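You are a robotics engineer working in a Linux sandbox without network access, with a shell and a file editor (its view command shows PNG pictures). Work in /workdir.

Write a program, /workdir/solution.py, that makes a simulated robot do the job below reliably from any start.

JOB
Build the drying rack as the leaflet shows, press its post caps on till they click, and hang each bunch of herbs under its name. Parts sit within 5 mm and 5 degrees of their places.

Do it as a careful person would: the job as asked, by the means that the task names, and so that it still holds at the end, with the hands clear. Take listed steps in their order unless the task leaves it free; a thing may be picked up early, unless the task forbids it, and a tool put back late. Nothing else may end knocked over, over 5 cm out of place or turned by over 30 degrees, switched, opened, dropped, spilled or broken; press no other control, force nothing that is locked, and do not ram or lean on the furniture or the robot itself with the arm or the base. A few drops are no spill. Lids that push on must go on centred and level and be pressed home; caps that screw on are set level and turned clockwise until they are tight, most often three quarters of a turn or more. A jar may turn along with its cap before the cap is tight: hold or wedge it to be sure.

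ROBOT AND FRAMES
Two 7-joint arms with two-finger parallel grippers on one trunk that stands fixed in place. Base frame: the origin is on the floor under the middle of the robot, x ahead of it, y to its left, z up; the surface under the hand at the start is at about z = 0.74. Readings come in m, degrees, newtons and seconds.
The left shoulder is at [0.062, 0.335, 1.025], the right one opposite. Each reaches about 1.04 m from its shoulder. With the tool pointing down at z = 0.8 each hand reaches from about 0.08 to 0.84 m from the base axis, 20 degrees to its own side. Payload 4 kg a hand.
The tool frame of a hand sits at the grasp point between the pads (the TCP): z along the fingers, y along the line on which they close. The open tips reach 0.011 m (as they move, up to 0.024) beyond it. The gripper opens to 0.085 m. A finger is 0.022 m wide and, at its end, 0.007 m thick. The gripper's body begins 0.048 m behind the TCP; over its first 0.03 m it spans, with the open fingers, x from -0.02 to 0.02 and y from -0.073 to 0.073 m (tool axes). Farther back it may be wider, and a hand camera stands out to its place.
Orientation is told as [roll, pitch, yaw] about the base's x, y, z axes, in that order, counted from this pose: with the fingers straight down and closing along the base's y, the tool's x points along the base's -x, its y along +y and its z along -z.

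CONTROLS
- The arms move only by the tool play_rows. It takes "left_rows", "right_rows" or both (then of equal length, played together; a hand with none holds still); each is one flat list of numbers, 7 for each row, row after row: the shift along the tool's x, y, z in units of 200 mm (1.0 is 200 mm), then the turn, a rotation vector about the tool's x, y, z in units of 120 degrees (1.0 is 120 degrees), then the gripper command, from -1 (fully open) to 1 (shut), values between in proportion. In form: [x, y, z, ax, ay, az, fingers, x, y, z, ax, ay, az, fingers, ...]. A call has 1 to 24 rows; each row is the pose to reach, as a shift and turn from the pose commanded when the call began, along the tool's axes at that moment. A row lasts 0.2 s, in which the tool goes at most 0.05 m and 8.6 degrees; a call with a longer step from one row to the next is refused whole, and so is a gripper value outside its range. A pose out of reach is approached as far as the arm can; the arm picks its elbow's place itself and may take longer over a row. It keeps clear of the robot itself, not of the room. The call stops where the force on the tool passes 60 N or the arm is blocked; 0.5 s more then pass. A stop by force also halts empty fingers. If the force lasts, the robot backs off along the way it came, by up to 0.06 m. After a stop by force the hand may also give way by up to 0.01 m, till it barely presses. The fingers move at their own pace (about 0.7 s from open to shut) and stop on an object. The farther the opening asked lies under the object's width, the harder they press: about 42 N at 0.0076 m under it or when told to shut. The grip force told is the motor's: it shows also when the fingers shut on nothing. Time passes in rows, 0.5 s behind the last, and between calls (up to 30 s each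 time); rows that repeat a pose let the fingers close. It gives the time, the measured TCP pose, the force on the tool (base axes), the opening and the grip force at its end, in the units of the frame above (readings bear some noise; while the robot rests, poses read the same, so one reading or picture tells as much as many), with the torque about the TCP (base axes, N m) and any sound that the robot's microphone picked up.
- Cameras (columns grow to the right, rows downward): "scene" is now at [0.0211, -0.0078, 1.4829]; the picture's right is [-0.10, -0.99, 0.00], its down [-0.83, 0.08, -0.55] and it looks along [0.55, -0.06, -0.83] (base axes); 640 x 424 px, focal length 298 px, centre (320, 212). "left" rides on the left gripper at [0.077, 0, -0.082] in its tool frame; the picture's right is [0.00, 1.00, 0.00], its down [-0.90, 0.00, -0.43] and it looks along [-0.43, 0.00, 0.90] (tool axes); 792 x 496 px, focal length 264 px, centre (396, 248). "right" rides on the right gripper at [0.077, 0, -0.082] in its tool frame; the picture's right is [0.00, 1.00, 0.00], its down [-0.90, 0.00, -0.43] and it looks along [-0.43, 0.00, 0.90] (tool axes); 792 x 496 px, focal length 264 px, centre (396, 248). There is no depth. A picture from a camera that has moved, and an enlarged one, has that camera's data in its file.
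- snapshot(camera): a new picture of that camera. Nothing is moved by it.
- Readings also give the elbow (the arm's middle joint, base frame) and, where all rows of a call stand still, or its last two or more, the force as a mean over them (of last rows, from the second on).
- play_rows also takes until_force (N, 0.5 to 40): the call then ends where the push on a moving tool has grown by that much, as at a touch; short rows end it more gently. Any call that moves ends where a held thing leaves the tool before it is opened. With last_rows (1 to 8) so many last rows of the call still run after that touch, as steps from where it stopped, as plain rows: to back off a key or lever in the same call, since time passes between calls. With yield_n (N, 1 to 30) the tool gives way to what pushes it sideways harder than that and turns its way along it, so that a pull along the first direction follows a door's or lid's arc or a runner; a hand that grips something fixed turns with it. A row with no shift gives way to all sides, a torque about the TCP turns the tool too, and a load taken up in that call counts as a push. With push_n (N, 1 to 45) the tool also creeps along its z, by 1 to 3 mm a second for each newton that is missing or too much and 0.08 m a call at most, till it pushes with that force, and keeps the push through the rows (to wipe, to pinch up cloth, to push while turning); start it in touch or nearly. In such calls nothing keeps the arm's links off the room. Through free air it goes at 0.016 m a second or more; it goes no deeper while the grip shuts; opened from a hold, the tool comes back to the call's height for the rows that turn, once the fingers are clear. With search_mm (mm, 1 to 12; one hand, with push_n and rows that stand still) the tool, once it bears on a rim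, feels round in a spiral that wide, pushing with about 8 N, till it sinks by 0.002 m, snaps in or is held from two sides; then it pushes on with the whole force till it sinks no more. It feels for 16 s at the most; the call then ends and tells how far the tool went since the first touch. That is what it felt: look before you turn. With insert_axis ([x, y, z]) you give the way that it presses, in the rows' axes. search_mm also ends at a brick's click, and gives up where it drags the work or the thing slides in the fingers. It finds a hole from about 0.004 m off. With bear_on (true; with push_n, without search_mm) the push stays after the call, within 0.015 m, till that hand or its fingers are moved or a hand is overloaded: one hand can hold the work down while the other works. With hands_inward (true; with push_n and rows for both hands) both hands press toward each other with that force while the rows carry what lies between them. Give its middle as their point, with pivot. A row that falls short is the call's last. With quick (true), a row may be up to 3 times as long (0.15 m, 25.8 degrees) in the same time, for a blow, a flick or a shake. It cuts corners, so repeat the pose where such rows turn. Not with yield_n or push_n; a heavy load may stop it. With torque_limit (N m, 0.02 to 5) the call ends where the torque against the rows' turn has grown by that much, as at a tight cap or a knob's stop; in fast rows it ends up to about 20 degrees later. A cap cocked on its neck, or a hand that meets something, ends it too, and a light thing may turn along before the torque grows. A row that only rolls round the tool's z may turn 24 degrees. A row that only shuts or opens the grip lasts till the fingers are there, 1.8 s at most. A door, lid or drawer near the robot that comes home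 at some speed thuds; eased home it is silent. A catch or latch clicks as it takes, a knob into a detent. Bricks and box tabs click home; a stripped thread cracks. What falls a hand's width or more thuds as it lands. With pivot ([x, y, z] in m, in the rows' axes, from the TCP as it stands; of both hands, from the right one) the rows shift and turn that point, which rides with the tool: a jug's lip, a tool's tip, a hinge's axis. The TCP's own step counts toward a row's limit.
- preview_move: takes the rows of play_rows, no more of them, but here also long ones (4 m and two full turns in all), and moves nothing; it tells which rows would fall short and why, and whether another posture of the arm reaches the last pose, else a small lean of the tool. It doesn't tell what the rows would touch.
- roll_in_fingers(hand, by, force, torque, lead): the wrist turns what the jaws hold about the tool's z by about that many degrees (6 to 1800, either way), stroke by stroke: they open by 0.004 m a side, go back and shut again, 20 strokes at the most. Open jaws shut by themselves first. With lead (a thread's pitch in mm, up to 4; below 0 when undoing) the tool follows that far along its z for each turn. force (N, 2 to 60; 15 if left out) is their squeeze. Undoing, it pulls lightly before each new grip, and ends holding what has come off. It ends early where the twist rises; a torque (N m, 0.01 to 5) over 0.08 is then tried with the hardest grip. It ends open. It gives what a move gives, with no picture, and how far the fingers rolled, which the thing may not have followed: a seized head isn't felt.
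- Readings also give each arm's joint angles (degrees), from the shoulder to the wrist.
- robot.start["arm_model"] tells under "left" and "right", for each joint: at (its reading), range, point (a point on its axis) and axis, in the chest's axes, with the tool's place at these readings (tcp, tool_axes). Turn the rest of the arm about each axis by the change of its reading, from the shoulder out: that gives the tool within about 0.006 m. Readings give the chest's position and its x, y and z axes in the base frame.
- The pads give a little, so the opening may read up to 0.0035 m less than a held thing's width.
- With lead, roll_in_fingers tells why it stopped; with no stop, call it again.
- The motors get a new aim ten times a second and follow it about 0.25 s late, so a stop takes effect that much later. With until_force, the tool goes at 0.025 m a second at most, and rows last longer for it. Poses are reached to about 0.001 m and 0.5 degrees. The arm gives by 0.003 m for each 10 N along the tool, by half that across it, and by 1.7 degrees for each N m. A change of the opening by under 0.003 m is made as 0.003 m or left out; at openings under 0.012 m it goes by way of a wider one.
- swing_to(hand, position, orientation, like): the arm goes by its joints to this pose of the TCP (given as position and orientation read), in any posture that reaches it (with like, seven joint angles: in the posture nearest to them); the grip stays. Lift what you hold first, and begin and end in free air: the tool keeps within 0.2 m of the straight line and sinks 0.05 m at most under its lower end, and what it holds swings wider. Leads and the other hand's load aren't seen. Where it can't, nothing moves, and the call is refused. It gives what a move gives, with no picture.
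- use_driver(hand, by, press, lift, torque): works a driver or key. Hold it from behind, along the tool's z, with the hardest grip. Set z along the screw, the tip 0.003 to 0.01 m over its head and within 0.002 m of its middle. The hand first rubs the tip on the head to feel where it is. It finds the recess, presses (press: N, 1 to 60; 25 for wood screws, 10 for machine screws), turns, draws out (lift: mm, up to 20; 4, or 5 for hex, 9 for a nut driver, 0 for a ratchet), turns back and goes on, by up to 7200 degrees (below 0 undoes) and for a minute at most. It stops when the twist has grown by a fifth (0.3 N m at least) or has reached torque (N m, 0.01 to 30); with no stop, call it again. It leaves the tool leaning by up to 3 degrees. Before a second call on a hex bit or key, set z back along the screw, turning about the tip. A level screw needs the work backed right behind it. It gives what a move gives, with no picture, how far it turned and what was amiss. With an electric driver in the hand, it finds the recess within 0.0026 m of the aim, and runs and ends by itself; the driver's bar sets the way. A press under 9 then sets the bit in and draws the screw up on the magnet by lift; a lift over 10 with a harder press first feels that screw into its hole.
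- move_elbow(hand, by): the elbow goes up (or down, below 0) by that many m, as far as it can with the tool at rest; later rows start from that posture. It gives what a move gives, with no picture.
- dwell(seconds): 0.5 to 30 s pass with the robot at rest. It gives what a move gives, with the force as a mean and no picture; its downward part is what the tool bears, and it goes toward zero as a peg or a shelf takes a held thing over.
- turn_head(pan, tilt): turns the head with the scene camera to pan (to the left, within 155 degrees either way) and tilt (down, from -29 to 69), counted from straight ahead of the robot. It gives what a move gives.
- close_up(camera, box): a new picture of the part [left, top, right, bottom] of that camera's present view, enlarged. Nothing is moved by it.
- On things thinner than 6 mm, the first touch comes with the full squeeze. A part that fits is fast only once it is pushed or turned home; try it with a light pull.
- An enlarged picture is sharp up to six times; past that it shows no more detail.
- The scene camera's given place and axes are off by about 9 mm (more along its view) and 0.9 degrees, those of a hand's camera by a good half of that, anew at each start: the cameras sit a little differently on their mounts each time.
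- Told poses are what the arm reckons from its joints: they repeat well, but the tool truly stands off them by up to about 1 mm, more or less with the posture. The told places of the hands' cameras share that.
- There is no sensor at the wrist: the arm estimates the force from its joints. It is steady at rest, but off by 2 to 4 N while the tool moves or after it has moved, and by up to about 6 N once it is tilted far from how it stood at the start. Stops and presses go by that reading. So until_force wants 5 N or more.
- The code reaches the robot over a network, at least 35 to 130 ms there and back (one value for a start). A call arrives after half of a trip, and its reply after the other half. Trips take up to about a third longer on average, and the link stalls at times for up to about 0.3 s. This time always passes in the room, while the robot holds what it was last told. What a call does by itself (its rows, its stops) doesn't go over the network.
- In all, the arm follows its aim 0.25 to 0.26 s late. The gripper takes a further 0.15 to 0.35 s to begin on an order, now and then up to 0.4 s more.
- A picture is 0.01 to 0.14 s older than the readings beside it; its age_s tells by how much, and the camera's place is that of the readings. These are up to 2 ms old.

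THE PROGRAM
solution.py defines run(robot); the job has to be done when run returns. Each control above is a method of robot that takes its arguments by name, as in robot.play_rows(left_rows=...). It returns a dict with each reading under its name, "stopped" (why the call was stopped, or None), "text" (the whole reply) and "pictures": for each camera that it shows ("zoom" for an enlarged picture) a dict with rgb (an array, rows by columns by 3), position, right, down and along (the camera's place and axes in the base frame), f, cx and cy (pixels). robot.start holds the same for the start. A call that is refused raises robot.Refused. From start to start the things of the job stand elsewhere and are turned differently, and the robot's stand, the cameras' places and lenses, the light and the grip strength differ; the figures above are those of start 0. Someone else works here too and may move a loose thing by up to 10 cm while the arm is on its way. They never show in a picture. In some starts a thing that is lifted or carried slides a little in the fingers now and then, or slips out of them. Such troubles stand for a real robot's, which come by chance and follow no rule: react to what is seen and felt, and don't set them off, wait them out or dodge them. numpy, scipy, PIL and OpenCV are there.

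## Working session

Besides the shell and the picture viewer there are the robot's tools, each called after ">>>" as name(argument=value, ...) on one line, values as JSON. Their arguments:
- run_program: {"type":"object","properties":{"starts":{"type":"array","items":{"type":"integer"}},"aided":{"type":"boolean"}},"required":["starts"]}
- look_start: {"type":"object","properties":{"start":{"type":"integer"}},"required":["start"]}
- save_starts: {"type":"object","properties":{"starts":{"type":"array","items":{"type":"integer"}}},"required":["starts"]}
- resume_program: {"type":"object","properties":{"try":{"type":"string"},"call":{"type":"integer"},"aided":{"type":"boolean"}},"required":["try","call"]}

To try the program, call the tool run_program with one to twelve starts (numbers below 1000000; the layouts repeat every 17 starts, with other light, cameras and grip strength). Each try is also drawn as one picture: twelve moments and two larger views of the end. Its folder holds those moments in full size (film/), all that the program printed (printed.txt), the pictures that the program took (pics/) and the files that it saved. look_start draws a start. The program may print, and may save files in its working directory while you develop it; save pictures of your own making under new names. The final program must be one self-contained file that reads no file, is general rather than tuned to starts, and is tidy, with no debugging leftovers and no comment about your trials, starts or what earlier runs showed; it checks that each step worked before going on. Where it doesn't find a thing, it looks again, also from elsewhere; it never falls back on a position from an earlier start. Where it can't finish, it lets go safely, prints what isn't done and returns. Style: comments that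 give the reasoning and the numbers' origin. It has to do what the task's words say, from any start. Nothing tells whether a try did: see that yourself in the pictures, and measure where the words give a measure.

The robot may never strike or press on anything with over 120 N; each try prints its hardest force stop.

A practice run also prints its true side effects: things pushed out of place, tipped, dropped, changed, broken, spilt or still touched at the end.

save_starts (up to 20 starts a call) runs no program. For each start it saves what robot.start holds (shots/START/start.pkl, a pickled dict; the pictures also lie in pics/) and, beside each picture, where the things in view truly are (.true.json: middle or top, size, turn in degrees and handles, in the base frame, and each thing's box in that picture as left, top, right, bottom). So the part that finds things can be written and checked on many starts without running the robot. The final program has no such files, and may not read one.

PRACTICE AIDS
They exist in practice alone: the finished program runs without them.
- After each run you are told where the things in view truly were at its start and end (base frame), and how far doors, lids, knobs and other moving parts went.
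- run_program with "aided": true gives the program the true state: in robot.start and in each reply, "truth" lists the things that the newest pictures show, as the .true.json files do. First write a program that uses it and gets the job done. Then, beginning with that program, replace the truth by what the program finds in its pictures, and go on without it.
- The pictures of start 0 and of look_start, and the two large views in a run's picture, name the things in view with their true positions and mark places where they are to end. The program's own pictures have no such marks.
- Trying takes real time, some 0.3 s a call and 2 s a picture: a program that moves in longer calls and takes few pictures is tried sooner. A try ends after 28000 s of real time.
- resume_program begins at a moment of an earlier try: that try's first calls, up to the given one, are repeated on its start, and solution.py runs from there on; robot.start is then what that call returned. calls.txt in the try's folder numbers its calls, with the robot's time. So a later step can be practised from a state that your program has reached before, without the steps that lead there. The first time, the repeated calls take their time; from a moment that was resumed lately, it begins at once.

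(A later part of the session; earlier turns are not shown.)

```bash
cd /workdir && cat src/30_fit.py && cat src/76_rack.py
```

```text
# ---------------------------------------------------------------- pictures and edge fitting

def camera_pose(picture):
    axes = np.array([picture["right"], picture["down"], picture["along"]]).T
    return pose(picture["position"], Rotation.from_matrix(axes).as_matrix())


def unblocked(points, eye):
    return np.zeros(len(points), bool)


class View:
    """A picture with its camera. mount corrects the camera's told place; blocked tells which
    points the robot itself hides."""

    def __init__(self, camera, picture, mount=np.eye(4), blocked=unblocked):
        self.camera, self.blocked = camera, blocked
        self.T = camera_pose(picture) @ mount
        self.f, self.centre = picture["f"], np.array([picture["cx"], picture["cy"]]) - 0.5
        self.smooth = cv2.GaussianBlur(np.asarray(picture["rgb"], np.float32), (0, 0), 0.7)
        self.size = np.array(self.smooth.shape[1::-1])

    @property
    def eye(self):
        return self.T[:3, 3]

    def project(self, points, T=None):
        """Pixels and depths of points, for the camera at T if given."""
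        c = apply(inv(self.T if T is None else T), points)
        return self.f * c[..., :2] / np.maximum(c[..., 2:], 1e-3) + self.centre, c[..., 2]

    def shows(self, points, border=3):
        uv, depth = self.project(points)
        seen = (depth > 0.03) & (uv > border).all(-1) & (uv < self.size - 1 - border).all(-1)
        seen[seen] = ~self.blocked(points[seen], self.eye)
        return seen

    def at(self, image, uv):
        """Values of an image of this view at any array of pixels."""
        flat = uv.reshape(-1, 2).astype(np.float32)
        count = len(flat)
        flat = np.resize(flat, (count // 1000 + 1, 1000, 2))  # OpenCV limits a map's sides
        values = cv2.remap(image, flat, None, cv2.INTER_LINEAR, borderMode=cv2.BORDER_REPLICATE)
        return values.reshape(flat.size // 2, -1)[:count].reshape(uv.shape[:-1] + image.shape[2:])


class Edges:
    """Short pieces of a shape's visible edges in one view, each with the picture's edge
    strength along a line across it, out to reach (m at the part) on either side."""

    STEPS = 41  # samples on each line

    def __init__(self, view, shape, T, reach, others=(), keep=None):
        self.view = view
        eye = apply(inv(T), view.eye)
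        a, b = shape.edges(eye)
        # Pieces of about 10 pixels, but 2 to 8 mm: long enough to average the grain away.
        piece = np.clip(10 * np.linalg.norm((a + b) / 2 - eye, axis=1) / view.f, 2 * MM, 8 * MM)
        counts = np.maximum(1, np.linalg.norm(b - a, axis=1) // piece).astype(int)
        edge = np.repeat(np.arange(len(a)), counts)
        part = np.concatenate([(np.arange(n) + 0.5) / n for n in counts])
        half = ((b - a) / counts[:, None] * 0.35)[edge]
        points = a[edge] + part[:, None] * (b - a)[edge]
        if keep is not None:
            points, half = points[keep(points)], half[keep(points)]
        world = apply(T, points)
        seen = view.shows(world, 6)
        seen[seen] = ~hidden(shape.boxes, (points + 1.2 * MM * unit(eye - points))[seen], eye, 0.25 * MM)
        for other, place in others:
            near = apply(inv(place), world[seen] + 1.2 * MM * unit(view.eye - world[seen]))
            seen[seen] = ~hidden(other.boxes, near, apply(inv(place), view.eye))
        uv, depth = view.project(world)
        along = view.project(apply(T, points + half))[0] - uv
        seen &= np.linalg.norm(along, axis=1) > 0.14 * view.f * np.linalg.norm(half, axis=1) / np.abs(depth)
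        self.points, self.uv, along = points[seen], uv[seen], along[seen]
        self.normal = unit(along)[:, ::-1] * (1, -1)
        self.pixel = depth[seen] / view.f  # size of a pixel at each piece, m
        self.step = np.maximum(reach / self.pixel / (self.STEPS // 2), 0.25)  # pixels
        self.strength = self.profiles(along) if seen.any() else np.zeros((0, self.STEPS))

    def profiles(self, along):
        offsets = np.arange(self.STEPS) - self.STEPS // 2
        line = self.uv[:, None] + (self.step[:, None] * offsets)[..., None] * self.normal[:, None]
        gap = (np.maximum(self.step, 1.0)[:, None] * self.normal)[:, None]
        ahead, behind = (sum(self.view.at(self.view.smooth, line + t * along[:, None] + side)
                             for t in np.linspace(-1, 1, 5)) / 5 for side in (gap, -gap))
        # Taken relative to the light about it, an edge is as strong in the shade as in the sun.
        r, g, b = ((ahead - behind) / (ahead.mean(1, keepdims=True) + 14)).transpose(2, 0, 1)
        return np.sqrt(((r + g + b) / 3) ** 2 + (r - b) ** 2 + (g - (r + b) / 2) ** 2)

    def offsets(self, T, camera):
        """Where the pieces fall on their lines (pixels) for these poses of part and camera."""
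        uv = self.view.project(apply(T, self.points), camera)[0]
        return np.sum((uv - self.uv) * self.normal, axis=1)

    def nearest(self, offsets, width):
        """The edge that best suits each piece, as an offset, with a weight from 0 to 1. Strong
        edges count more, and those further off than width (m) less."""
        g = self.strength
        mid = g[:, 1:-1]
        peak = (mid > g[:, :-2]) & (mid >= g[:, 2:])
        fine = 0.5 * (g[:, :-2] - g[:, 2:]) / np.minimum(g[:, :-2] - 2 * mid + g[:, 2:], -1e-6)
        place = (np.arange(1, self.STEPS - 1) - self.STEPS // 2 + np.clip(fine, -1, 1)) * self.step[:, None]
        width = np.maximum(width / self.pixel, 0.7)[:, None]
        worth = peak * mid ** 2 / (mid ** 2 + 0.12 ** 2) / (1 + ((place - offsets[:, None]) / width) ** 2) ** 2
        best = worth.argmax(1)[:, None]
        return np.take_along_axis(place, best, 1)[:, 0], np.take_along_axis(worth, best, 1)[:, 0]

    @property
    def noise(self):
        """Scatter of a measured edge in pixels: a third of a pixel, and 0.15 mm for its easing."""
        return np.hypot(0.35, 0.15 * MM / self.pixel)


def slopes(function, count):
    """Derivatives at zero of a function of so many small numbers."""
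    value = function(np.zeros(count))
    return np.array([function(1e-5 * e) - value for e in np.eye(count)]).T / 1e-5


def best_offset(edges, J, sigma):
    """Searches the range that sigma allows for the change of pose that lays most pieces on
    edges. Plain descent would settle on whichever edge happens to be next."""
    rng = np.random.default_rng(0)
    strength = np.vstack([e.strength for e in edges]).astype(np.float32)
    rows = np.arange(0, len(J), 1 + len(J) // 500)
    strength = strength / (strength + 0.2)
    J = (J / np.concatenate([e.step for e in edges])[:, None])[rows]
    best = np.zeros(len(sigma))
    for scale, blur in ((1.0, 2.0), (0.4, 1.3), (0.15, 0.8)):
        smooth = cv2.GaussianBlur(strength, (13, 1), blur, borderType=cv2.BORDER_CONSTANT)
        tries = best + np.vstack([0 * best, rng.normal(size=(1200, len(sigma))) * sigma * scale])
        index = np.clip(np.rint(tries @ J.T).astype(int) + Edges.STEPS // 2, 0, Edges.STEPS - 1)
        score = smooth[rows, index].mean(1) * (1 - 0.01 * np.sum((tries / sigma) ** 2, axis=1))
        best = tries[score.argmax()]
    return best


class Guess:
    """A pose that fit() may improve: T may be off by sigma along and about the axes of frame.
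    With a shape it is a part's pose, and keep may choose the edges to go by. Without one it is
    the correction of a camera's place, in the camera's own axes."""

    def __init__(self, shape, T, sigma, frame, keep=None):
        self.shape, self.T, self.sigma, self.frame, self.keep = shape, T, np.maximum(sigma, 1e-6), frame, keep
        self.shown = 0    # how many pieces of its edges are in view
        self.share = 0.0  # of these, how many were found where the pose puts them
        self.score = 0.0  # the same as a sum, to choose between poses that show more or fewer edges

    def at(self, x):
        return self.frame @ twist(x) @ inv(self.frame) @ self.T

    def reach(self):
        """How far its edges may lie from where they are expected."""
        points = 0.7 * Z[None] if self.shape is None else apply(self.T, self.shape.edges(Z)[0])
        if self.keep is not None:
            points = points[self.keep(apply(inv(self.T), points))]
        lever = np.linalg.norm(apply(inv(self.frame), points), axis=1).max(initial=0)
        return 2.5 * max(self.sigma[:3].max(), lever * self.sigma[3:].max())


def fit(guesses, views, others=(), cameras=None):
    """Moves the guesses till their edges match the views. others are (shape, pose) of things
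    that may hide them; cameras maps a camera to the guess of its correction."""
    cameras = cameras or {}
    unknowns = list(guesses) + list(cameras.values())
    slot = {id(u): slice(6 * i, 6 * i + 6) for i, u in enumerate(unknowns)}
    sigma = np.concatenate([u.sigma for u in unknowns])
    x = np.zeros(len(sigma))
    told = {id(v): v.T for v in views}

    def eye(view, x):
        camera = cameras.get(view.camera)
        return told[id(view)] if camera is None else told[id(view)] @ camera.at(x[slot[id(camera)]])

    def offsets(guess, edges, x):
        return edges.offsets(guess.at(x[slot[id(guess)]]), eye(edges.view, x))

    def measure(reach):
        """All edge pieces, with how each moves with the unknowns."""
        pieces, rows = [], []
        for view in views:
            view.T = eye(view, x)
            for g in guesses:
                rest = list(others) + [(o.shape, o.at(x[slot[id(o)]])) for o in guesses if o is not g]
                edges = Edges(view, g.shape, g.at(x[slot[id(g)]]), reach(g), rest, g.keep)
                if len(edges.uv):
                    J = np.zeros((len(edges.uv), len(x)))
                    for u in filter(None, (g, cameras.get(view.camera))):
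                        spot = np.eye(len(x))[slot[id(u)]]
                        J[:, slot[id(u)]] = slopes(lambda d: offsets(g, edges, x + d @ spot), 6)
                    pieces.append((g, edges))
                    rows.append(J)
        return pieces, np.vstack(rows or [np.zeros((0, len(x)))])

    def search(group, reach):
        pieces, J = measure(reach)
        for u in group:
            mine = np.abs(J[:, slot[id(u)]]).sum(1) > 0
            ends = np.cumsum([len(e.uv) for _, e in pieces])
            edges = [e for (_, e), end in zip(pieces, ends) if mine[end - 1]]
            if edges:
                x[slot[id(u)]] += best_offset(edges, J[mine][:, slot[id(u)]], u.sigma)

    loose = [c for c in cameras.values() if c.reach() > 3 * MM]
    if loose:
        search(loose, lambda g: min(max(c.reach() for c in loose), 45 * MM))
    search(guesses, lambda g: np.clip(g.reach(), 2 * MM, 20 * MM))
    found = {}
    for reach in (3 * MM, 1.5 * MM):
        pieces, J = measure(lambda g: reach)
        if not pieces:
            break
        noise = np.concatenate([e.noise for _, e in pieces])
        for width in np.geomspace(reach / 3, 0.35 * MM, 4):
            now = [offsets(g, e, x) for g, e in pieces]
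            found = {(id(g), id(e)): e.nearest(o, width) for (g, e), o in zip(pieces, now)}
            place, weight = np.hstack(list(found.values()))
            # Neighbouring pieces share their errors, so four count as one against the prior.
            w = weight / noise ** 2 / 4
            x += np.linalg.solve(J.T * w @ J + np.diag(sigma ** -2), J.T @ (w * (place - np.concatenate(now))) - x / sigma ** 2)
    for view in views:
        view.T = eye(view, x)
    for u in unknowns:
        weights = np.concatenate([w for (owner, _), (_, w) in found.items() if owner == id(u)] or [[]])
        u.T, u.shown = u.at(x[slot[id(u)]]), len(weights)
        u.share, u.score = np.sum(weights > 0.25) / max(u.shown, 8), np.sum(weights - 0.3)


class Rack:
    """The base with what has been built on it."""

    def __init__(self, bench):
        self.bench, self.seats = bench, leaflet()
        self.astray = False  # whether it may have moved since it was last seen

    @property
    def base(self):
        return self.bench.of(BASE)[0]

    @property
    def T(self):
        return self.base.T

    def built(self):
        return [p for p in self.bench.parts if p.seat]

    def open_seats(self):
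        return [seat for seat in self.seats if seat not in [p.seat for p in self.bench.parts]]

    def undone(self):
        """The seats that are open, or whose cap has yet to click."""
        done = [p.seat for p in self.built() if p.clicked or p.kind is not CAP]
        return [seat for seat in self.seats if seat not in done]

    def stands_at(self, T):
        self.base.T, self.astray = T, False
        for part in self.built():
            part.T = T @ part.seat.T
        self.reserve(T)

    def reserve(self, T):
        """Marks the room of a finished rack at T, with some to spare: the keys may push it back."""
        spare = np.array([(-8, -8, -8), (8, 20, 8)]) * MM
        self.bench.reserved = [(seat.kind.bulk + spare, T @ seat.T) for seat in self.seats]

    def ways_in(self, seat, site=None):
        """A part's course for each way round that it fits its seat."""
        site = self.T if site is None else site
        return [[site @ T @ turned for T in seat.course()] for turned in seat.turns]

    def seats_for(self, part):
        """The seats that a loose part may still take."""
        if part.kind is not BUNCH:
            return [seat for seat in self.open_seats() if seat.kind is part.kind]
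        # Each label has its herb's colour. Pairing all six at once cancels how much paler the labels are.
        bunches, weights = self.bench.of(BUNCH), (0.7, 1, 2)
        unlike = cdist(np.array([b.colour for b in bunches]) * weights, self.bench.of(RAIL)[0].colour * weights, "sqeuclidean")
        return [self.seats[-6:][linear_sum_assignment(unlike)[1][bunches.index(part)]]]

    def shapes_besides(self, kinds=(BASE, POST, SCREEN, RAIL), parts=()):
        """All that may hide these kinds of its parts, and these other parts."""
        return self.bench.shapes([p for p in [self.base] + self.built() if p.kind in kinds] + list(parts))

    def guess(self, T, mm, kinds=(BASE, POST, SCREEN, RAIL), about=None):
        """The guess that it stands level within some mm of T, going by the edges of these kinds
        of parts. With points given in about, only the edges within 70 mm of them count."""
        pieces = [(p.kind.shape, p.seat.T if p.seat else np.eye(4)) for p in [self.base] + self.built() if p.kind in kinds]
        T = pose(T[:3, 3]) @ turn(Z, heading(T[:, 0]))
        sigma = spread((mm, mm, 0.8), (0.15, 0.15, mm / 3))
        if about is None:
            return Guess(Shape.joined(pieces), T, sigma, T)
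        return Guess(Shape.joined(pieces), T, sigma, T @ pose(about.mean(0)), lambda points: cdist(points, about).min(1) < 0.07)

    def holds(self, part, seat, views, cameras=None):
        """Whether these views show a part in a seat, within the job's 5 mm and 5 degrees. A bunch
        is free to swing and twist on its peg. An empty seat matches up to 0.4 of the edges by chance."""
        home, free = self.T @ seat.T, seat.kind is BUNCH
        guess = Guess(seat.kind.shape, home, spread(2, (4, 4, 10) if free else 1.5), home)
        joint = self.guess(self.T, 1.5, seat.hosts, seat.joints)
        fit([guess, joint], [copy.copy(view) for view in views], self.shapes_besides(seat.hosts, [part]), cameras)
        off, angle = apart(joint.T @ seat.T, guess.T)
        note("holds", seat.name, guess.share, guess.shown, joint.share, untwist(inv(joint.T @ seat.T) @ guess.T) / spread(1, 1))  # dev
        show(views, [guess, joint], self.shapes_besides(seat.hosts, [part]))  # dev
        return guess.share > 0.5 and off < 4.5 * MM and angle < (15 if free else 5)

    def find(self, view):
        """Its pose in a view, or None: first near where it was, then up to 0.12 m from there. The bare
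        base matches by up to 0.6 when it has moved along its length, so it has to match better;
        with screens, many edges lie between like tones and about half are found."""
        others, tries = self.shapes_besides() + self.bench.carried(), []
        sure = np.interp(len(self.built()), (0, 2, 5), (0.72, 0.55, 0.46))
        for reach, yaws, enough in ((0, (0,), sure), (0.02, (-5, 0, 5), sure), (0.12, (-16, -8, 0, 8, 16), 0.46)):
            steps = np.arange(-reach, reach + MM, 0.02)
            for x, y, yaw in itertools.product(steps, steps, yaws):
                tries.append(self.guess(shift(x, y) @ self.T @ turn(Z, yaw), 6.0))
                fit(tries[-1:], [view], others)
            best = self.guess(max(tries, key=lambda guess: guess.score).T, 1.5)
            fit([best], [view], others)
            note("rack", reach, best.share, best.shown, untwist(inv(self.T) @ best.T) / spread(1, 1))  # dev
            show([view], [best], others)  # dev
            if best.share > enough and best.shown > 40:
                return best.T
        return None
```

```bash
cd /workdir && cat src/80_build.py && cat src/70_handling.py
```

```text
# ---------------------------------------------------------------- building

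class Builder(Handler):
    """Does the leaflet's steps."""

    def __init__(self, robot):
        super().__init__(robot)
        self.rack = Rack(self.bench)
        self.sited = False
        self.roomy = None  # the rack's pose at which every loose part was last known to stay in reach

    def set_aside(self, part, site=None, keep_off=False):
        seats = self.rack.seats_for(part)
        self.lay_aside(part, self.rack.ways_in(seats[0], site), self.rack.seats.index(seats[-1]), keep_off)

    def free_both(self):
        for hand in self.hands:
            if hand.load:
                self.set_aside(hand.load)

    # ---- the base

    def find_front(self):
        """Looks for the pale lettering on the long side of the base that faces the robot more."""
        base = self.rack.base
        if base.T[:3, 1] @ base.middle < 0:
            base.T = base.T @ turn(Z, 180)
        for _ in range(2):
            camera = self.visit(apply(base.T, (0, -0.055, 0.009)), [base.T[:3, 1] - steep * Z for steep in (1, 1.7, 2.5)], 0.2)
            if camera:
                x, z = np.meshgrid(np.arange(-45, 45, 0.5), np.arange(4, 15, 0.5))
                points = apply(base.T, np.column_stack([x.ravel(), np.full(x.size, -55), z.ravel()]) * MM)
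                light = colours([camera.look(points)], points, self.bench.shapes([base]))[:, 0]
                if np.isfinite(light).mean() > 0.4:
                    contrast = np.ptp(np.nanpercentile(light, (30, 95)))
                    note("lettering", contrast)  # dev
                    base.T, base.checked = base.T @ turn(Z, 0 if contrast > 0.4 else 180), True
                    return
            base.T = base.T @ turn(Z, 180)
        raise Trouble("neither long side of the base can be seen")

    def place_base(self):
        """Slides the base to where both arms can build on it, with its front to the robot. Once
        it has been there, it is left unless it is 7 mm further off than that."""
        shoulders = [hand.chain.shoulder for hand in self.hands]
        for _ in range(12):
            base = self.rack.base
            if not base.checked:
                self.find_front()
            if unfitness(*base.T[:2, 3], heading(base.T[:, 0]), shoulders, -0.007 * self.sited) == 0:
                self.sited = True
                return self.rack.stands_at(base.T)
            path = slide_path(self.bench, base, shoulders)
            swept = np.any([self.bench.plan.outline(BASE, T, 2 * MM) for T in straight(path, 0.01, 3)], axis=0)
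            held = [hand.load for hand in self.hands if hand.load]
            in_way = [p for p in held if p.kind is not RAIL] + [p for p in self.bench.loose() if (self.bench.covered([p], 0) & swept).any()]
            in_way = in_way or self.hemmed_in(base, path[-1])
            note("path", len(path), path[-1][:2, 3], heading(path[-1][:, 0]), [p.kind.name for p in in_way])  # dev
            if in_way or not self.slide(base, path):
                if not in_way + held:
                    raise NoWay("no hand can slide the base")
                self.clear_away(min(in_way + held, key=lambda p: p.kind is RAIL), path[-1], binary_dilation(swept, iterations=3))
        raise NoWay("the base does not get to its place")

    def clear_away(self, part, site, swept):
        """Takes a part out of the base's way. The long rail seldom has a place to go before the
        posts are off the table, so one hand keeps it till then."""
        self.rack.reserve(site)
        if part.kind is RAIL and len(self.free_hands()) == 2:
            for hand in self.hands:
                for grasp in self.grasps(part, part.T, [hand])[:1]:
                    return self.take(part, grasp)
        with suppress(NoWay):  # failing that, it will have to be moved once more
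            return self.set_aside(part, site, swept)
        self.lay_aside(part, keep_off=swept)

    def slide(self, base, path):
        """Draws the base along as much of the path as one grip allows, since it is too heavy to be
        lifted by one end. Tells whether a free hand could."""
        for share in (1, 0.7, 0.45, 0.25):
            stretch = [shift(z=1 * MM) @ T for T in path[:max(2, round(share * len(path)))]]
            grasps = self.grasps(base, base.T, self.free_hands(), slide=stretch)
            if grasps:
                break
        else:
            return False
        hand, planned = grasps[0].hand, base.T
        self.take(base, grasps[0], [T @ inv(grasps[0].grip) for T in stretch])
        try:
            if apart(planned, base.T)[0] < 5 * MM:
                hand.follow([T @ inv(hand.grip) for T in stretch + [shift(z=-1 * MM) @ stretch[-1]]], 0.008, 2.0)
        finally:
            hand.let_go()
            self.rack.stands_at(base.T)
        base.tried.clear()
        self.find_rack()
        return True

    def find_rack(self):
        """Looks at the rack from before and above."""
        target = apply(self.rack.T, (0, 0, 0.08 if self.rack.built() else 0))
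        out = unit(target * (1, 1, 0))
        for slopes_down in ((1.0, 1.7, 0.6), (3.0, 0.4)):
            camera = self.visit(target, [out - steep * Z for steep in slopes_down], 0.33)
            T = camera and self.rack.find(camera.look())
            if T is not None:
                return self.rack.stands_at(T)
        if not self.rack.built():
            self.bench.lose(self.rack.base)
        raise Trouble("the rack can't be found")

    def make_room(self):
        """Moves the parts that no hand could get at once the rack stands beside them."""
        if self.roomy is not None and stride(self.roomy, self.rack.T, 0.012, 4) < 1:
            return
        roomy = self.rack.T
        for part in self.bench.loose():
            if not self.within_reach(part, also=self.bench.reserved[:self.rack.seats.index(self.rack.seats_for(part)[-1])]):
                try:
                    self.set_aside(part)
                except NoWay:  # there may be a way once a hand is free or other parts are gone
                    roomy = None
        self.roomy = roomy

    # ---- building a part in

    def watch(self, fitting):
        """Brings the other hand's camera to a side view of the joint, if that hand is free and
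        can get there. A held part slips in the plane of the pads, which is best seen face on;
        30 degrees off that, the holes show too."""
        hand, seat = fitting.hand, fitting.seat
        steps = hand.chain.trace(hand.q, straight(fitting.course() + [fitting.tool(0) @ shift(z=-0.07)]))[0][:, 0]
        obstacles = self.bench.obstacles(balls=hand.balls(steps[::2]).reshape(-1, 4))
        joints = apply(self.rack.T, seat.joints - 5 * MM * seat.way)
        holder = placed(hand_balls(hand.width), fitting.tool(seat.depth))[0]
        options = []
        for azimuth, steep in itertools.product(range(0, 360, 15), (0.2, 0.5, 0.9)):
            direction = unit(turn(Z, azimuth)[:3, 0] - steep * Z)
            eye = joints.mean(0) - 0.27 * direction
            covered = behind(holder, joints, eye).any() or any(
                hidden(shape.boxes, apply(inv(T), joints), apply(inv(T), eye)).any() for shape, T in self.bench.shapes())
            if not covered and direction @ fitting.way > 0.1:
                off = np.degrees(np.arccos(abs(direction @ hand.tool[:3, 1])))
                options.append((direction, ((off - 30) / 20) ** 2))
        if not hand.other.load and options:
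            fitting.watcher = self.point_camera(self.viewpoints(hand.other, joints.mean(0), options, 0.27, obstacles))
        note("watch", len(options), fitting.watcher and (inv(self.rack.T) @ fitting.watcher.place())[:3, 2])  # dev

    def build_in(self, fitting):
        hand, seat = fitting.hand, fitting.seat
        self.travel(hand, fitting.course())
        self.watch(fitting)
        T = fitting.watcher and self.rack.find(fitting.watcher.look())
        if T is not None and stride(self.rack.T, T, 0.008, 3) > 1:
            self.rack.stands_at(T)
            raise Trouble("the rack has been moved")
        try:
            fitting.complete()
        except Trouble:
            if hand.load and not hand.emptied:
                raise
            hand.load = None  # it may have slipped into its seat
        if not fitting.holds() and not self.sits(fitting.part, seat):
            self.bench.lose(fitting.part)
            raise Trouble(f"{seat.name} did not stay in its place")
        fitting.part.seat = seat
        self.rack.stands_at(self.rack.T)

    def sits(self, part, seat):
        """Whether a close look of its own shows a part in a seat. It is tried from both sides of the front."""
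        corners = apply(self.rack.T @ seat.T, seat.kind.corners)
        part.T = self.rack.T @ seat.T
        for side in (-1, 1):
            directions = [self.rack.T[:3, :3] @ (aside * side, 1, -steep) for steep in (0.4, 0.8) for aside in (0.4, 0.15)]
            camera = self.visit(part.middle, directions, 0.25)
            if camera and self.rack.holds(part, seat, [camera.look(np.vstack([corners - 0.05, corners + 0.05]))]):
                return True
        return False

    def press_on(self, cap):
        """Presses down a cap that stands on its post. The shut fingers bear flat on it, with their
        tips or their side, so that the rack isn't pushed sideways. Push fits take up to 30 N."""
        dome = pose(apply(self.rack.T @ cap.seat.T, CAP_HEIGHT * MM * Z))
        touches = DOWN @ shift(z=-tip_reach(0)), turn(Y, -89) @ shift(0.011, 0, 0.012 - tip_reach(0))
        courses = [[shift(z=up) @ dome @ turn(Z, yaw) @ touch for up in (0.04, -0.005)]
                   for yaw in range(0, 360, 30) for touch in touches]
        obstacles = self.bench.obstacles([cap])
        options = [(hand.ease(course, obstacles), hand, course) for hand in self.hands for course in courses
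                   if obstacles.gap(placed(hand_balls(0), course)).min() > 8 * MM]
        for _, hand, course in sorted(options, key=lambda option: option[0])[:4]:
            note("press", hand.name, _, course[0][:3, 2])  # dev
            with suppress(NoWay):
                hand.fingers(0)
                self.travel(hand, course)
                hand.hone(shift(z=0.012) @ course[-1], tolerance=1 * MM)
                cap.clicked = hand.press(-Z, 35)
                hand.go(course[0])
                break
        if not cap.clicked:
            self.find_rack()
            if not self.sits(cap, cap.seat):
                self.bench.lose(cap)
            raise Trouble(f"{cap.seat.name} has not clicked")

    def offer(self, hand, seat):
        """Builds in the part that a hand holds, or else lays it down to be taken anew."""
        part = hand.load
        if hand.other.load:
            with suppress(NoWay):  # its camera is wanted, but it can be done without
                return self.set_aside(hand.other.load)
        fitting = min((Fitting(self.rack, hand, seat, turned) for turned in seat.turns), key=Fitting.ease)
        part.fittings += 1
        if part.fittings <= 2 and np.isfinite(fitting.ease()):
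            return self.build_in(fitting)
        part.balked.append(hand)
        self.set_aside(part)

    def fetch(self, seat):
        """Takes the handiest part for a seat, or first lays one where it can be taken the right way."""
        parts = [p for p in self.bench.loose() if seat in self.rack.seats_for(p)]
        options = [(grasp, part) for part in parts
                   for grasp in self.grasps(part, part.T, self.free_hands(), self.rack.ways_in(seat), True)[:1]]
        grasp, part = min(options, key=lambda option: option[0].cost, default=(None, None))
        if grasp and len(part.tried) < 3:
            note("fill", seat.name, grasp.hand.name, grasp.cost, part.middle)  # dev
            return self.take(part, grasp)
        if len(self.free_hands()) < 2:
            return self.free_both()
        for part in sorted(parts, key=lambda p: len(p.tried)):
            with suppress(NoWay):
                return self.set_aside(part)
        raise NoWay(f"no hand can get at {seat.name}")

    def advance(self):
        """Does whatever comes next, going by how things stand."""
        for hand in self.hands:
            if hand.emptied:
                part, hand.load = hand.load, None
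                part.T = hand.tool @ hand.grip
                self.bench.lose(part)
        if not self.surveyed:
            self.survey()
        self.recover()
        if self.rack.astray:
            self.find_rack()
        seat = self.rack.undone()[0]
        if not self.rack.built():
            self.place_base()
        elif len(self.rack.built()) < 5:  # it may have been moved; a screen will cover the grips on it
            with suppress(NoWay):
                self.place_base()
        for hand in self.hands:
            if hand.load and seat in self.rack.seats_for(hand.load):
                return self.offer(hand, seat)
        if seat.kind is not POST:
            self.free_both()
        for part in self.rack.built():
            if part.seat is seat:
                return self.press_on(part)
        self.make_room()
        self.fetch(seat)

    def inspect(self):
        """Looks the finished rack over from the front. A part that this view leaves in doubt gets
        a closer look, and if it isn't there, its seat is open again."""
        target, back = apply(self.rack.T, (0, 0, 0.16)), self.rack.T[:3, 1]
        camera = self.visit(target, [back - steep * Z for steep in (0.4, 0.7, 0.2)], 0.35)
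        views = [camera.look(apply(self.rack.T, list(itertools.product((-0.17, 0.17), (-0.06, 0.06), (0, 0.3)))))] if camera else []
        T = self.rack.find(views[0]) if views else None
        if T is None:
            self.find_rack()
        else:
            self.rack.stands_at(T)
        for part in self.rack.built():
            if not self.rack.holds(part, part.seat, views) and not self.sits(part, part.seat):
                self.bench.lose(part)
                raise Trouble(f"{part.seat.name} has left its place")

    def work(self):
        """Fills the seats one by one. After a mishap the next step starts from what is then seen."""
        steps, mishap = Counter(), "the parts can't be taken the right way round"
        while True:
            checkpoint(self)  # dev
            undone = tuple(self.rack.undone())
            steps[undone[:1]] += 1
            if steps[undone[:1]] > 16:  # a seat takes two or three steps if all goes well
                raise Trouble(mishap)
            try:
                if not undone:
                    return self.inspect()
                self.advance()
            except Trouble as trouble:
                note("TROUBLE", trouble)  # dev
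                mishap = str(trouble)
                self.rack.astray |= isinstance(trouble, Astray)

    def stand_down(self):
        """Lays down whatever the hands hold, and takes them clear of the rack."""
< truncated lines 299-337 >
...def __init__(self, robot):
        self.body = Body(robot)
        self.hands, self.bench, self.surveyed = self.body.hands, Bench(self.body), False

    def free_hands(self):
        return [hand for hand in self.hands if not hand.load]

    def park(self, hand, poses=()):
        """Takes a hand back beside its shoulder, or further out if the other is to pass near by."""
        T = hand.parks[any(np.linalg.norm((U - hand.parks[0])[:2, 3]) < 0.35 for U in poses)]
        if apart(hand.tool, T)[0] > 0.02:
            hand.travel([T], self.bench.obstacles(arm=hand.other))

    def travel(self, hand, poses):
        """Takes a hand to the first of some poses, with the other one out of its way."""
        try:
            self.park(hand.other, poses)
        except NoWay:
            self.park(hand)
            self.park(hand.other, poses)
        hand.travel(poses, self.bench.obstacles(arm=hand.other))

    # ---- looking

    def viewpoints(self, hand, target, directions, distance, obstacles):
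        """The best few poses from which a hand's camera looks at target along one of these
        directions, as (cost, hand, pose). Each direction comes with a cost of its own."""
        options = []
        for direction, cost in sorted(directions, key=lambda d: d[1]):
            if options and min(o[0] for o in options) < cost + 1.5:
                break
            right = unit(np.cross(direction, Z + 0.01 * X))
            eye = pose(target - distance * direction, np.array([right, np.cross(direction, right), direction]).T)
            for roll in (0, 90, 180, 270):
                # The target goes 10 degrees above the picture's middle, clear of the fingers.
                tool = eye @ turn(Z, roll) @ turn(X, -10) @ inv(hand.camera.on_tool)
                if obstacles.gap(placed(hand.bulk(OPEN), tool))[0] > 0.025:
                    options.append((cost + hand.ease([tool], obstacles), hand, tool))
        return [option for option in options if np.isfinite(option[0])]

    def point_camera(self, viewpoints, alone=False):
        """Goes to the best viewpoint that a way leads to. Returns the camera, or None."""
        for _, hand, tool in sorted(viewpoints, key=lambda option: option[0])[:4]:
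            try:
                if alone:
                    self.travel(hand, [tool])
                else:
                    hand.travel([tool], self.bench.obstacles(arm=hand.other))
            except NoWay:
                continue
            if not hand.load and hand.width < OPEN - 0.005:
                hand.fingers(OPEN)
            return hand.camera
        return None

    def visit(self, target, directions, distance):
        """Brings a hand's camera, a free one's if there is one, to look at target along one of these
        directions, the earlier the better. Returns the camera, or None if no hand can."""
        ranked = [(direction, 0.4 * rank) for rank, direction in enumerate(unit(directions))]
        return self.point_camera([option for hand in self.free_hands() or self.hands
                                  for option in self.viewpoints(hand, target, ranked, distance, self.bench.obstacles())], True)

    def overlook(self, point, distance=0.33):
        """A view from above of the table about a point, or None."""
        out = unit(np.r_[point[:2], 0])
        camera = self.visit(np.r_[point[:2], self.bench.level], [lean * out - Z for lean in (0, 0.3, 0.6, 1.0)], distance)
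        return camera and camera.look()

    def survey(self):
        """Finds the table and the kit. Each hand looks twice, turned half round in between, which
        shows up how its camera sits on it."""
        bench = self.bench
        bench.parts.clear()
        self.body.call("turn_head", pan=0, tilt=50)
        lo, hi = bench.sketch(self.body.scene.look())
        views = []
        for ahead, aside, up, attitude in ((0.09, 0.28, 0.33, DOWN), (0.2, 0.25, 0.32, turn(Z, 180) @ DOWN @ turn(Y, 25))):
            for hand in self.hands[::-1]:
                place = shift(lo[0] + ahead, (lo[1] + hi[1]) / 2 + aside * hand.side, TABLE + up)
                hand.travel([place @ attitude], bench.obstacles(arm=hand.other))
                views.append(hand.camera.look())
        bench.take_stock(views)
        self.recover(views)
        bench.furnish(views)
        self.surveyed = True

    def recover(self, views=()):
        """Looks for the parts that are missing, first where one was last and then all over the table."""
        bench = self.bench
        cells = bench.plan.point(np.argwhere(bench.top))
        lo, hi = cells.min(0), cells.max(0)
        points = [lo + (hi - lo) * (u, v, 0) for u in (0.2, 0.6) for v in (0.15, 0.5, 0.85)]
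        if bench.last_seen is not None:
            points = [bench.last_seen] + sorted(points, key=lambda p: np.linalg.norm(p - bench.last_seen))
        views = list(views)
        for point in points:
            if not bench.missing():
                return
            view = self.overlook(point)
            if view:
                views.append(view)
                bench.search(views[-3:], tumbled=True)
        if bench.missing():
            raise Trouble("not found: " + ", ".join(kind.name for kind in bench.missing()))

    # ---- taking

    def grasps(self, part, T, hands, onward=([],), building=False, slide=(), among=None, enough=4):
        """The best few ways to take a part that lies at T and to carry on with it: straight on
        through the poses slide, or after a free move through any one of the lists in onward.
        among are the obstacles about it, if other than the present ones."""
        obstacles, options = among or self.bench.obstacles([part]), []
        beyond = self.bench.obstacles([part] + [p for p in self.bench.parts if p.seat and part.kind is BASE])
        for grip, width, cost in HOLDS[part.kind].grips(T, self.bench.level, building):
            for slack in (6 * MM, 3 * MM):
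                grasp = Grasp(None, grip, width, width + 2 * slack, 0)
                gap = obstacles.gap(placed(hand_balls(grasp.opening), straight(grasp.approach(T), 0.01))).min()
                if gap > 3 * MM:
                    break
            if gap < 1 * MM:
                continue
            cost += 2 * max(0, 1 - gap / (8 * MM)) + (slack < 6 * MM) / 2
            before = grasp.approach(T) + [U @ inv(grip) for U in slide]
            for chain in onward:
                tools = [U @ inv(grip) for U in chain]
                loaded = tools or before[2:]
                if not loaded or beyond.gap(placed(hand_balls(width + 6 * MM), straight(loaded, 0.01))).min() > 1 * MM:
                    stretches = [hand.chain.stretch(before + tools) for hand in hands]
                    options += [(cost + 20 * max(0, stretch - 0.85), hand, grasp, before, tools, cost)
                                for hand, stretch in zip(hands, stretches) if stretch < 0.99]
        found, takes, failed = [], {}, part.tried if T is part.T else []
        for _, hand, grasp, before, tools, cost in sorted(options, key=lambda option: option[0]):
            if (hand, grasp) not in takes:
                takes[hand, grasp] = hand.ways(before, obstacles)
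            first, strain = takes[hand, grasp]
            if len(first):
                second, more = hand.ways(tools, beyond) if tools else (first, strain)
                total = (strain + np.linalg.norm(first - hand.q, axis=1) / 300)[:, None] + more + cdist(first, second) / 150
                if total.size:
                    # What has failed on this part before is tried last.
                    cost += sum(1.5 + 2 * (stride(grip, grasp.grip, 0.01, 5) < 1) for other, grip in failed if other is hand)
                    cost += 2 * building * part.balked.count(hand)
                    found.append(Grasp(hand, grasp.grip, grasp.width, grasp.opening, cost + total.min()))
            if len(found) >= enough * (1 + 2 * len(failed + part.balked)):
                break
        return sorted(found, key=lambda grasp: grasp.cost)

    def within_reach(self, part, without=(), also=()):
        """Whether a hand can take a part, without some others and with also some (boxes, pose) about it."""
        return bool(self.grasps(part, part.T, self.hands, among=self.bench.obstacles([part, *without], also=also), enough=1))

    def hemmed_in(self, mover, T):
        """The parts that can be taken now, but no longer once mover lies at T."""
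        return [p for p in self.bench.near(mover.kind, T, 0.04) if p is not mover
                and not self.within_reach(p, [mover], [(mover.kind.bulk, T)]) and self.within_reach(p)]

    def check(self, hand, part, felt=False):
        """Makes sure from a close picture that a part lies where it should."""
        corners = apply(part.T, part.kind.corners)
        if not self.bench.confirm(part, [hand.camera.look(np.vstack([corners - 0.015, corners + 0.015]))], felt):
            self.bench.lose(part)
            raise Trouble(f"the {part.kind.name} is not where it lay")

    def take(self, part, grasp, then=None):
        """Shuts the fingers on a part, with a look before and after. then are the tool's poses
        that are to follow; by default the part is lifted."""
        hand, name = grasp.hand, part.kind.name
        part.tried.append((hand, grasp.grip))
        approach = grasp.approach(part.T)
        self.travel(hand, approach + (then or [shift(z=0.05) @ approach[-1]]))
        hand.fingers(grasp.opening)
        self.check(hand, part)
        if stride(part.T @ inv(grasp.grip), approach[-1], 0.015, 15) > 1:
            part.tried.pop()
            raise Trouble(f"the {name} does not lie as it seemed to")
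        # The grip that was planned, but level and at the right height for the part as it now lies.
        grip = min((g for g, _, _ in HOLDS[part.kind].grips(part.T, self.bench.level)), key=lambda g: stride(g, grasp.grip, 0.01, 10))
        tool = part.T @ inv(grip)
        try:
            hand.follow([tool @ shift(z=-0.045), tool @ shift(z=-0.035)], 0.02)
            if hand.feel(tool[:3, 3] - hand.tool[:3, 3], 9, 3.5 * MM):
                raise Trouble(f"the fingers met something on their way to the {name}")
            hand.hone(tool, tolerance=0.6 * MM)
            hand.fingers(grasp.width - 8 * MM)  # that far under its width gives the full squeeze
            note("took", name, hand.width / MM, float(hand.read("finger_force")), hand.read("wrist_force"))  # dev
            if not -5 * MM < hand.width - grasp.width < 3 * MM:
                raise Trouble(f"the fingers missed the {name}")
            self.check(hand, part, felt=True)
        except Trouble:
            hand.fingers(max(grasp.opening, hand.width + 6 * MM) if hand.opening < grasp.opening else grasp.opening)
            hand.go(tool @ shift(z=-0.08))
            if part in self.bench.parts:
                self.check(hand, part)
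            raise
        hand.load, hand.grip, hand.gripped = part, inv(hand.tool) @ part.T, hand.width
        if then is None:
            hand.go(shift(z=0.05) @ hand.tool, 0.015)

    # ---- laying down

    def free_places(self, part, keep_off):
        """Poses in which a part can lie well clear of the others and of the cells keep_off,
        those nearest to the robot's easy reach first."""
        bench, kind = self.bench, part.kind
        taken = ~bench.top | bench.covered(bench.resting([part]), 0) | keep_off
        room = (distance_transform_edt(~taken) * bench.plan.cell).astype(np.float32)
        rest = pose(-part.middle * (1, 1, 0) - bench.level * Z) @ part.T
        places = []
        for yaw in range(0, 360, 30):
            T = turn(Z, yaw) @ rest
            least = cv2.erode(room, centred(kind, bench.plan.cell).outline(kind, T).astype(np.uint8))[::6, ::6]
            for index in np.argwhere(least > 12 * MM):
                p = bench.plan.point(6 * index, bench.level)
                cost = np.linalg.norm((p - part.middle) * (1, 1, 0)) + abs(p[0] - 0.5) + 10 * max(0, 0.03 - least[tuple(index)])
                places.append((cost, pose(p) @ T))
        return [T for _, T in sorted(places, key=lambda place: place[0])]

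    def put_down(self, hand, T):
        part = hand.load
        tool = T @ inv(hand.grip)
        self.travel(hand, [shift(z=0.05) @ tool, tool])
        hand.go(shift(z=0.015) @ tool, 0.015)
        hand.feel(-0.0155 * Z, 6)
        hand.let_go()
        part.T, part.tried, part.fittings = T, [], 0
        self.check(hand, part)

    def lay_aside(self, part, onward=([],), later=0, keep_off=False):
        """Moves a part to a free place from which it can be built in by way of onward (or just
        be taken again, if that has no poses) once that many of the rack's seats are filled.
        If a neighbour leaves the fingers no room, that one is moved instead."""
        bench = self.bench
        holder = next((hand for hand in self.hands if hand.load is part), None)
        if not holder and not self.within_reach(part):
            for other in bench.near(part.kind, part.T, 0.06):
                if other is not part and self.within_reach(part, [other]) and self.within_reach(other):
                    return self.lay_aside(other, keep_off=keep_off | bench.covered([part], 0.04))
            raise NoWay(f"no hand can get at the {part.kind.name}")
        obstacles, among = bench.obstacles(), bench.obstacles([part], also=bench.reserved[:later])
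        tried, best = [], (np.inf, None, None)
        for T in self.free_places(part, keep_off):
            if any(stride(T, U, 0.06, 20) < 1 for U in tried):
                continue
            tried.append(T)
            down, grasp = [shift(z=0.05) @ T, T], None
            if holder:
                tools = [U @ inv(holder.grip) for U in down]
                clear = obstacles.gap(placed(hand_balls(holder.width + 0.01), tools)).min() > 4 * MM
                cost = holder.ease(tools, obstacles) if clear else np.inf
            else:
                grasp = next(iter(self.grasps(part, part.T, self.free_hands(), [down], enough=2)), None)
                cost = grasp.cost if grasp else np.inf
            if cost < best[0]:
                again = self.grasps(part, T, self.hands, onward, any(onward), among=among, enough=2)
                if again and cost + again[0].cost < best[0] and not self.hemmed_in(part, T):
                    best = cost + again[0].cost, T, grasp
            # Moves that cost about 2 each are easy ones; the longer the search, the less choosy.
            if best[0] < 4.5 + len(tried) / 15 or len(tried) > 200:
                break
        cost, T, grasp = best
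        if T is None:
            raise NoWay(f"there is no place to lay the {part.kind.name} aside")
        note("aside", part.kind.name, len(tried), cost, apply(T, part.kind.middle))  # dev
        if grasp:
            self.take(part, grasp)
        self.put_down(holder or grasp.hand, T)
```

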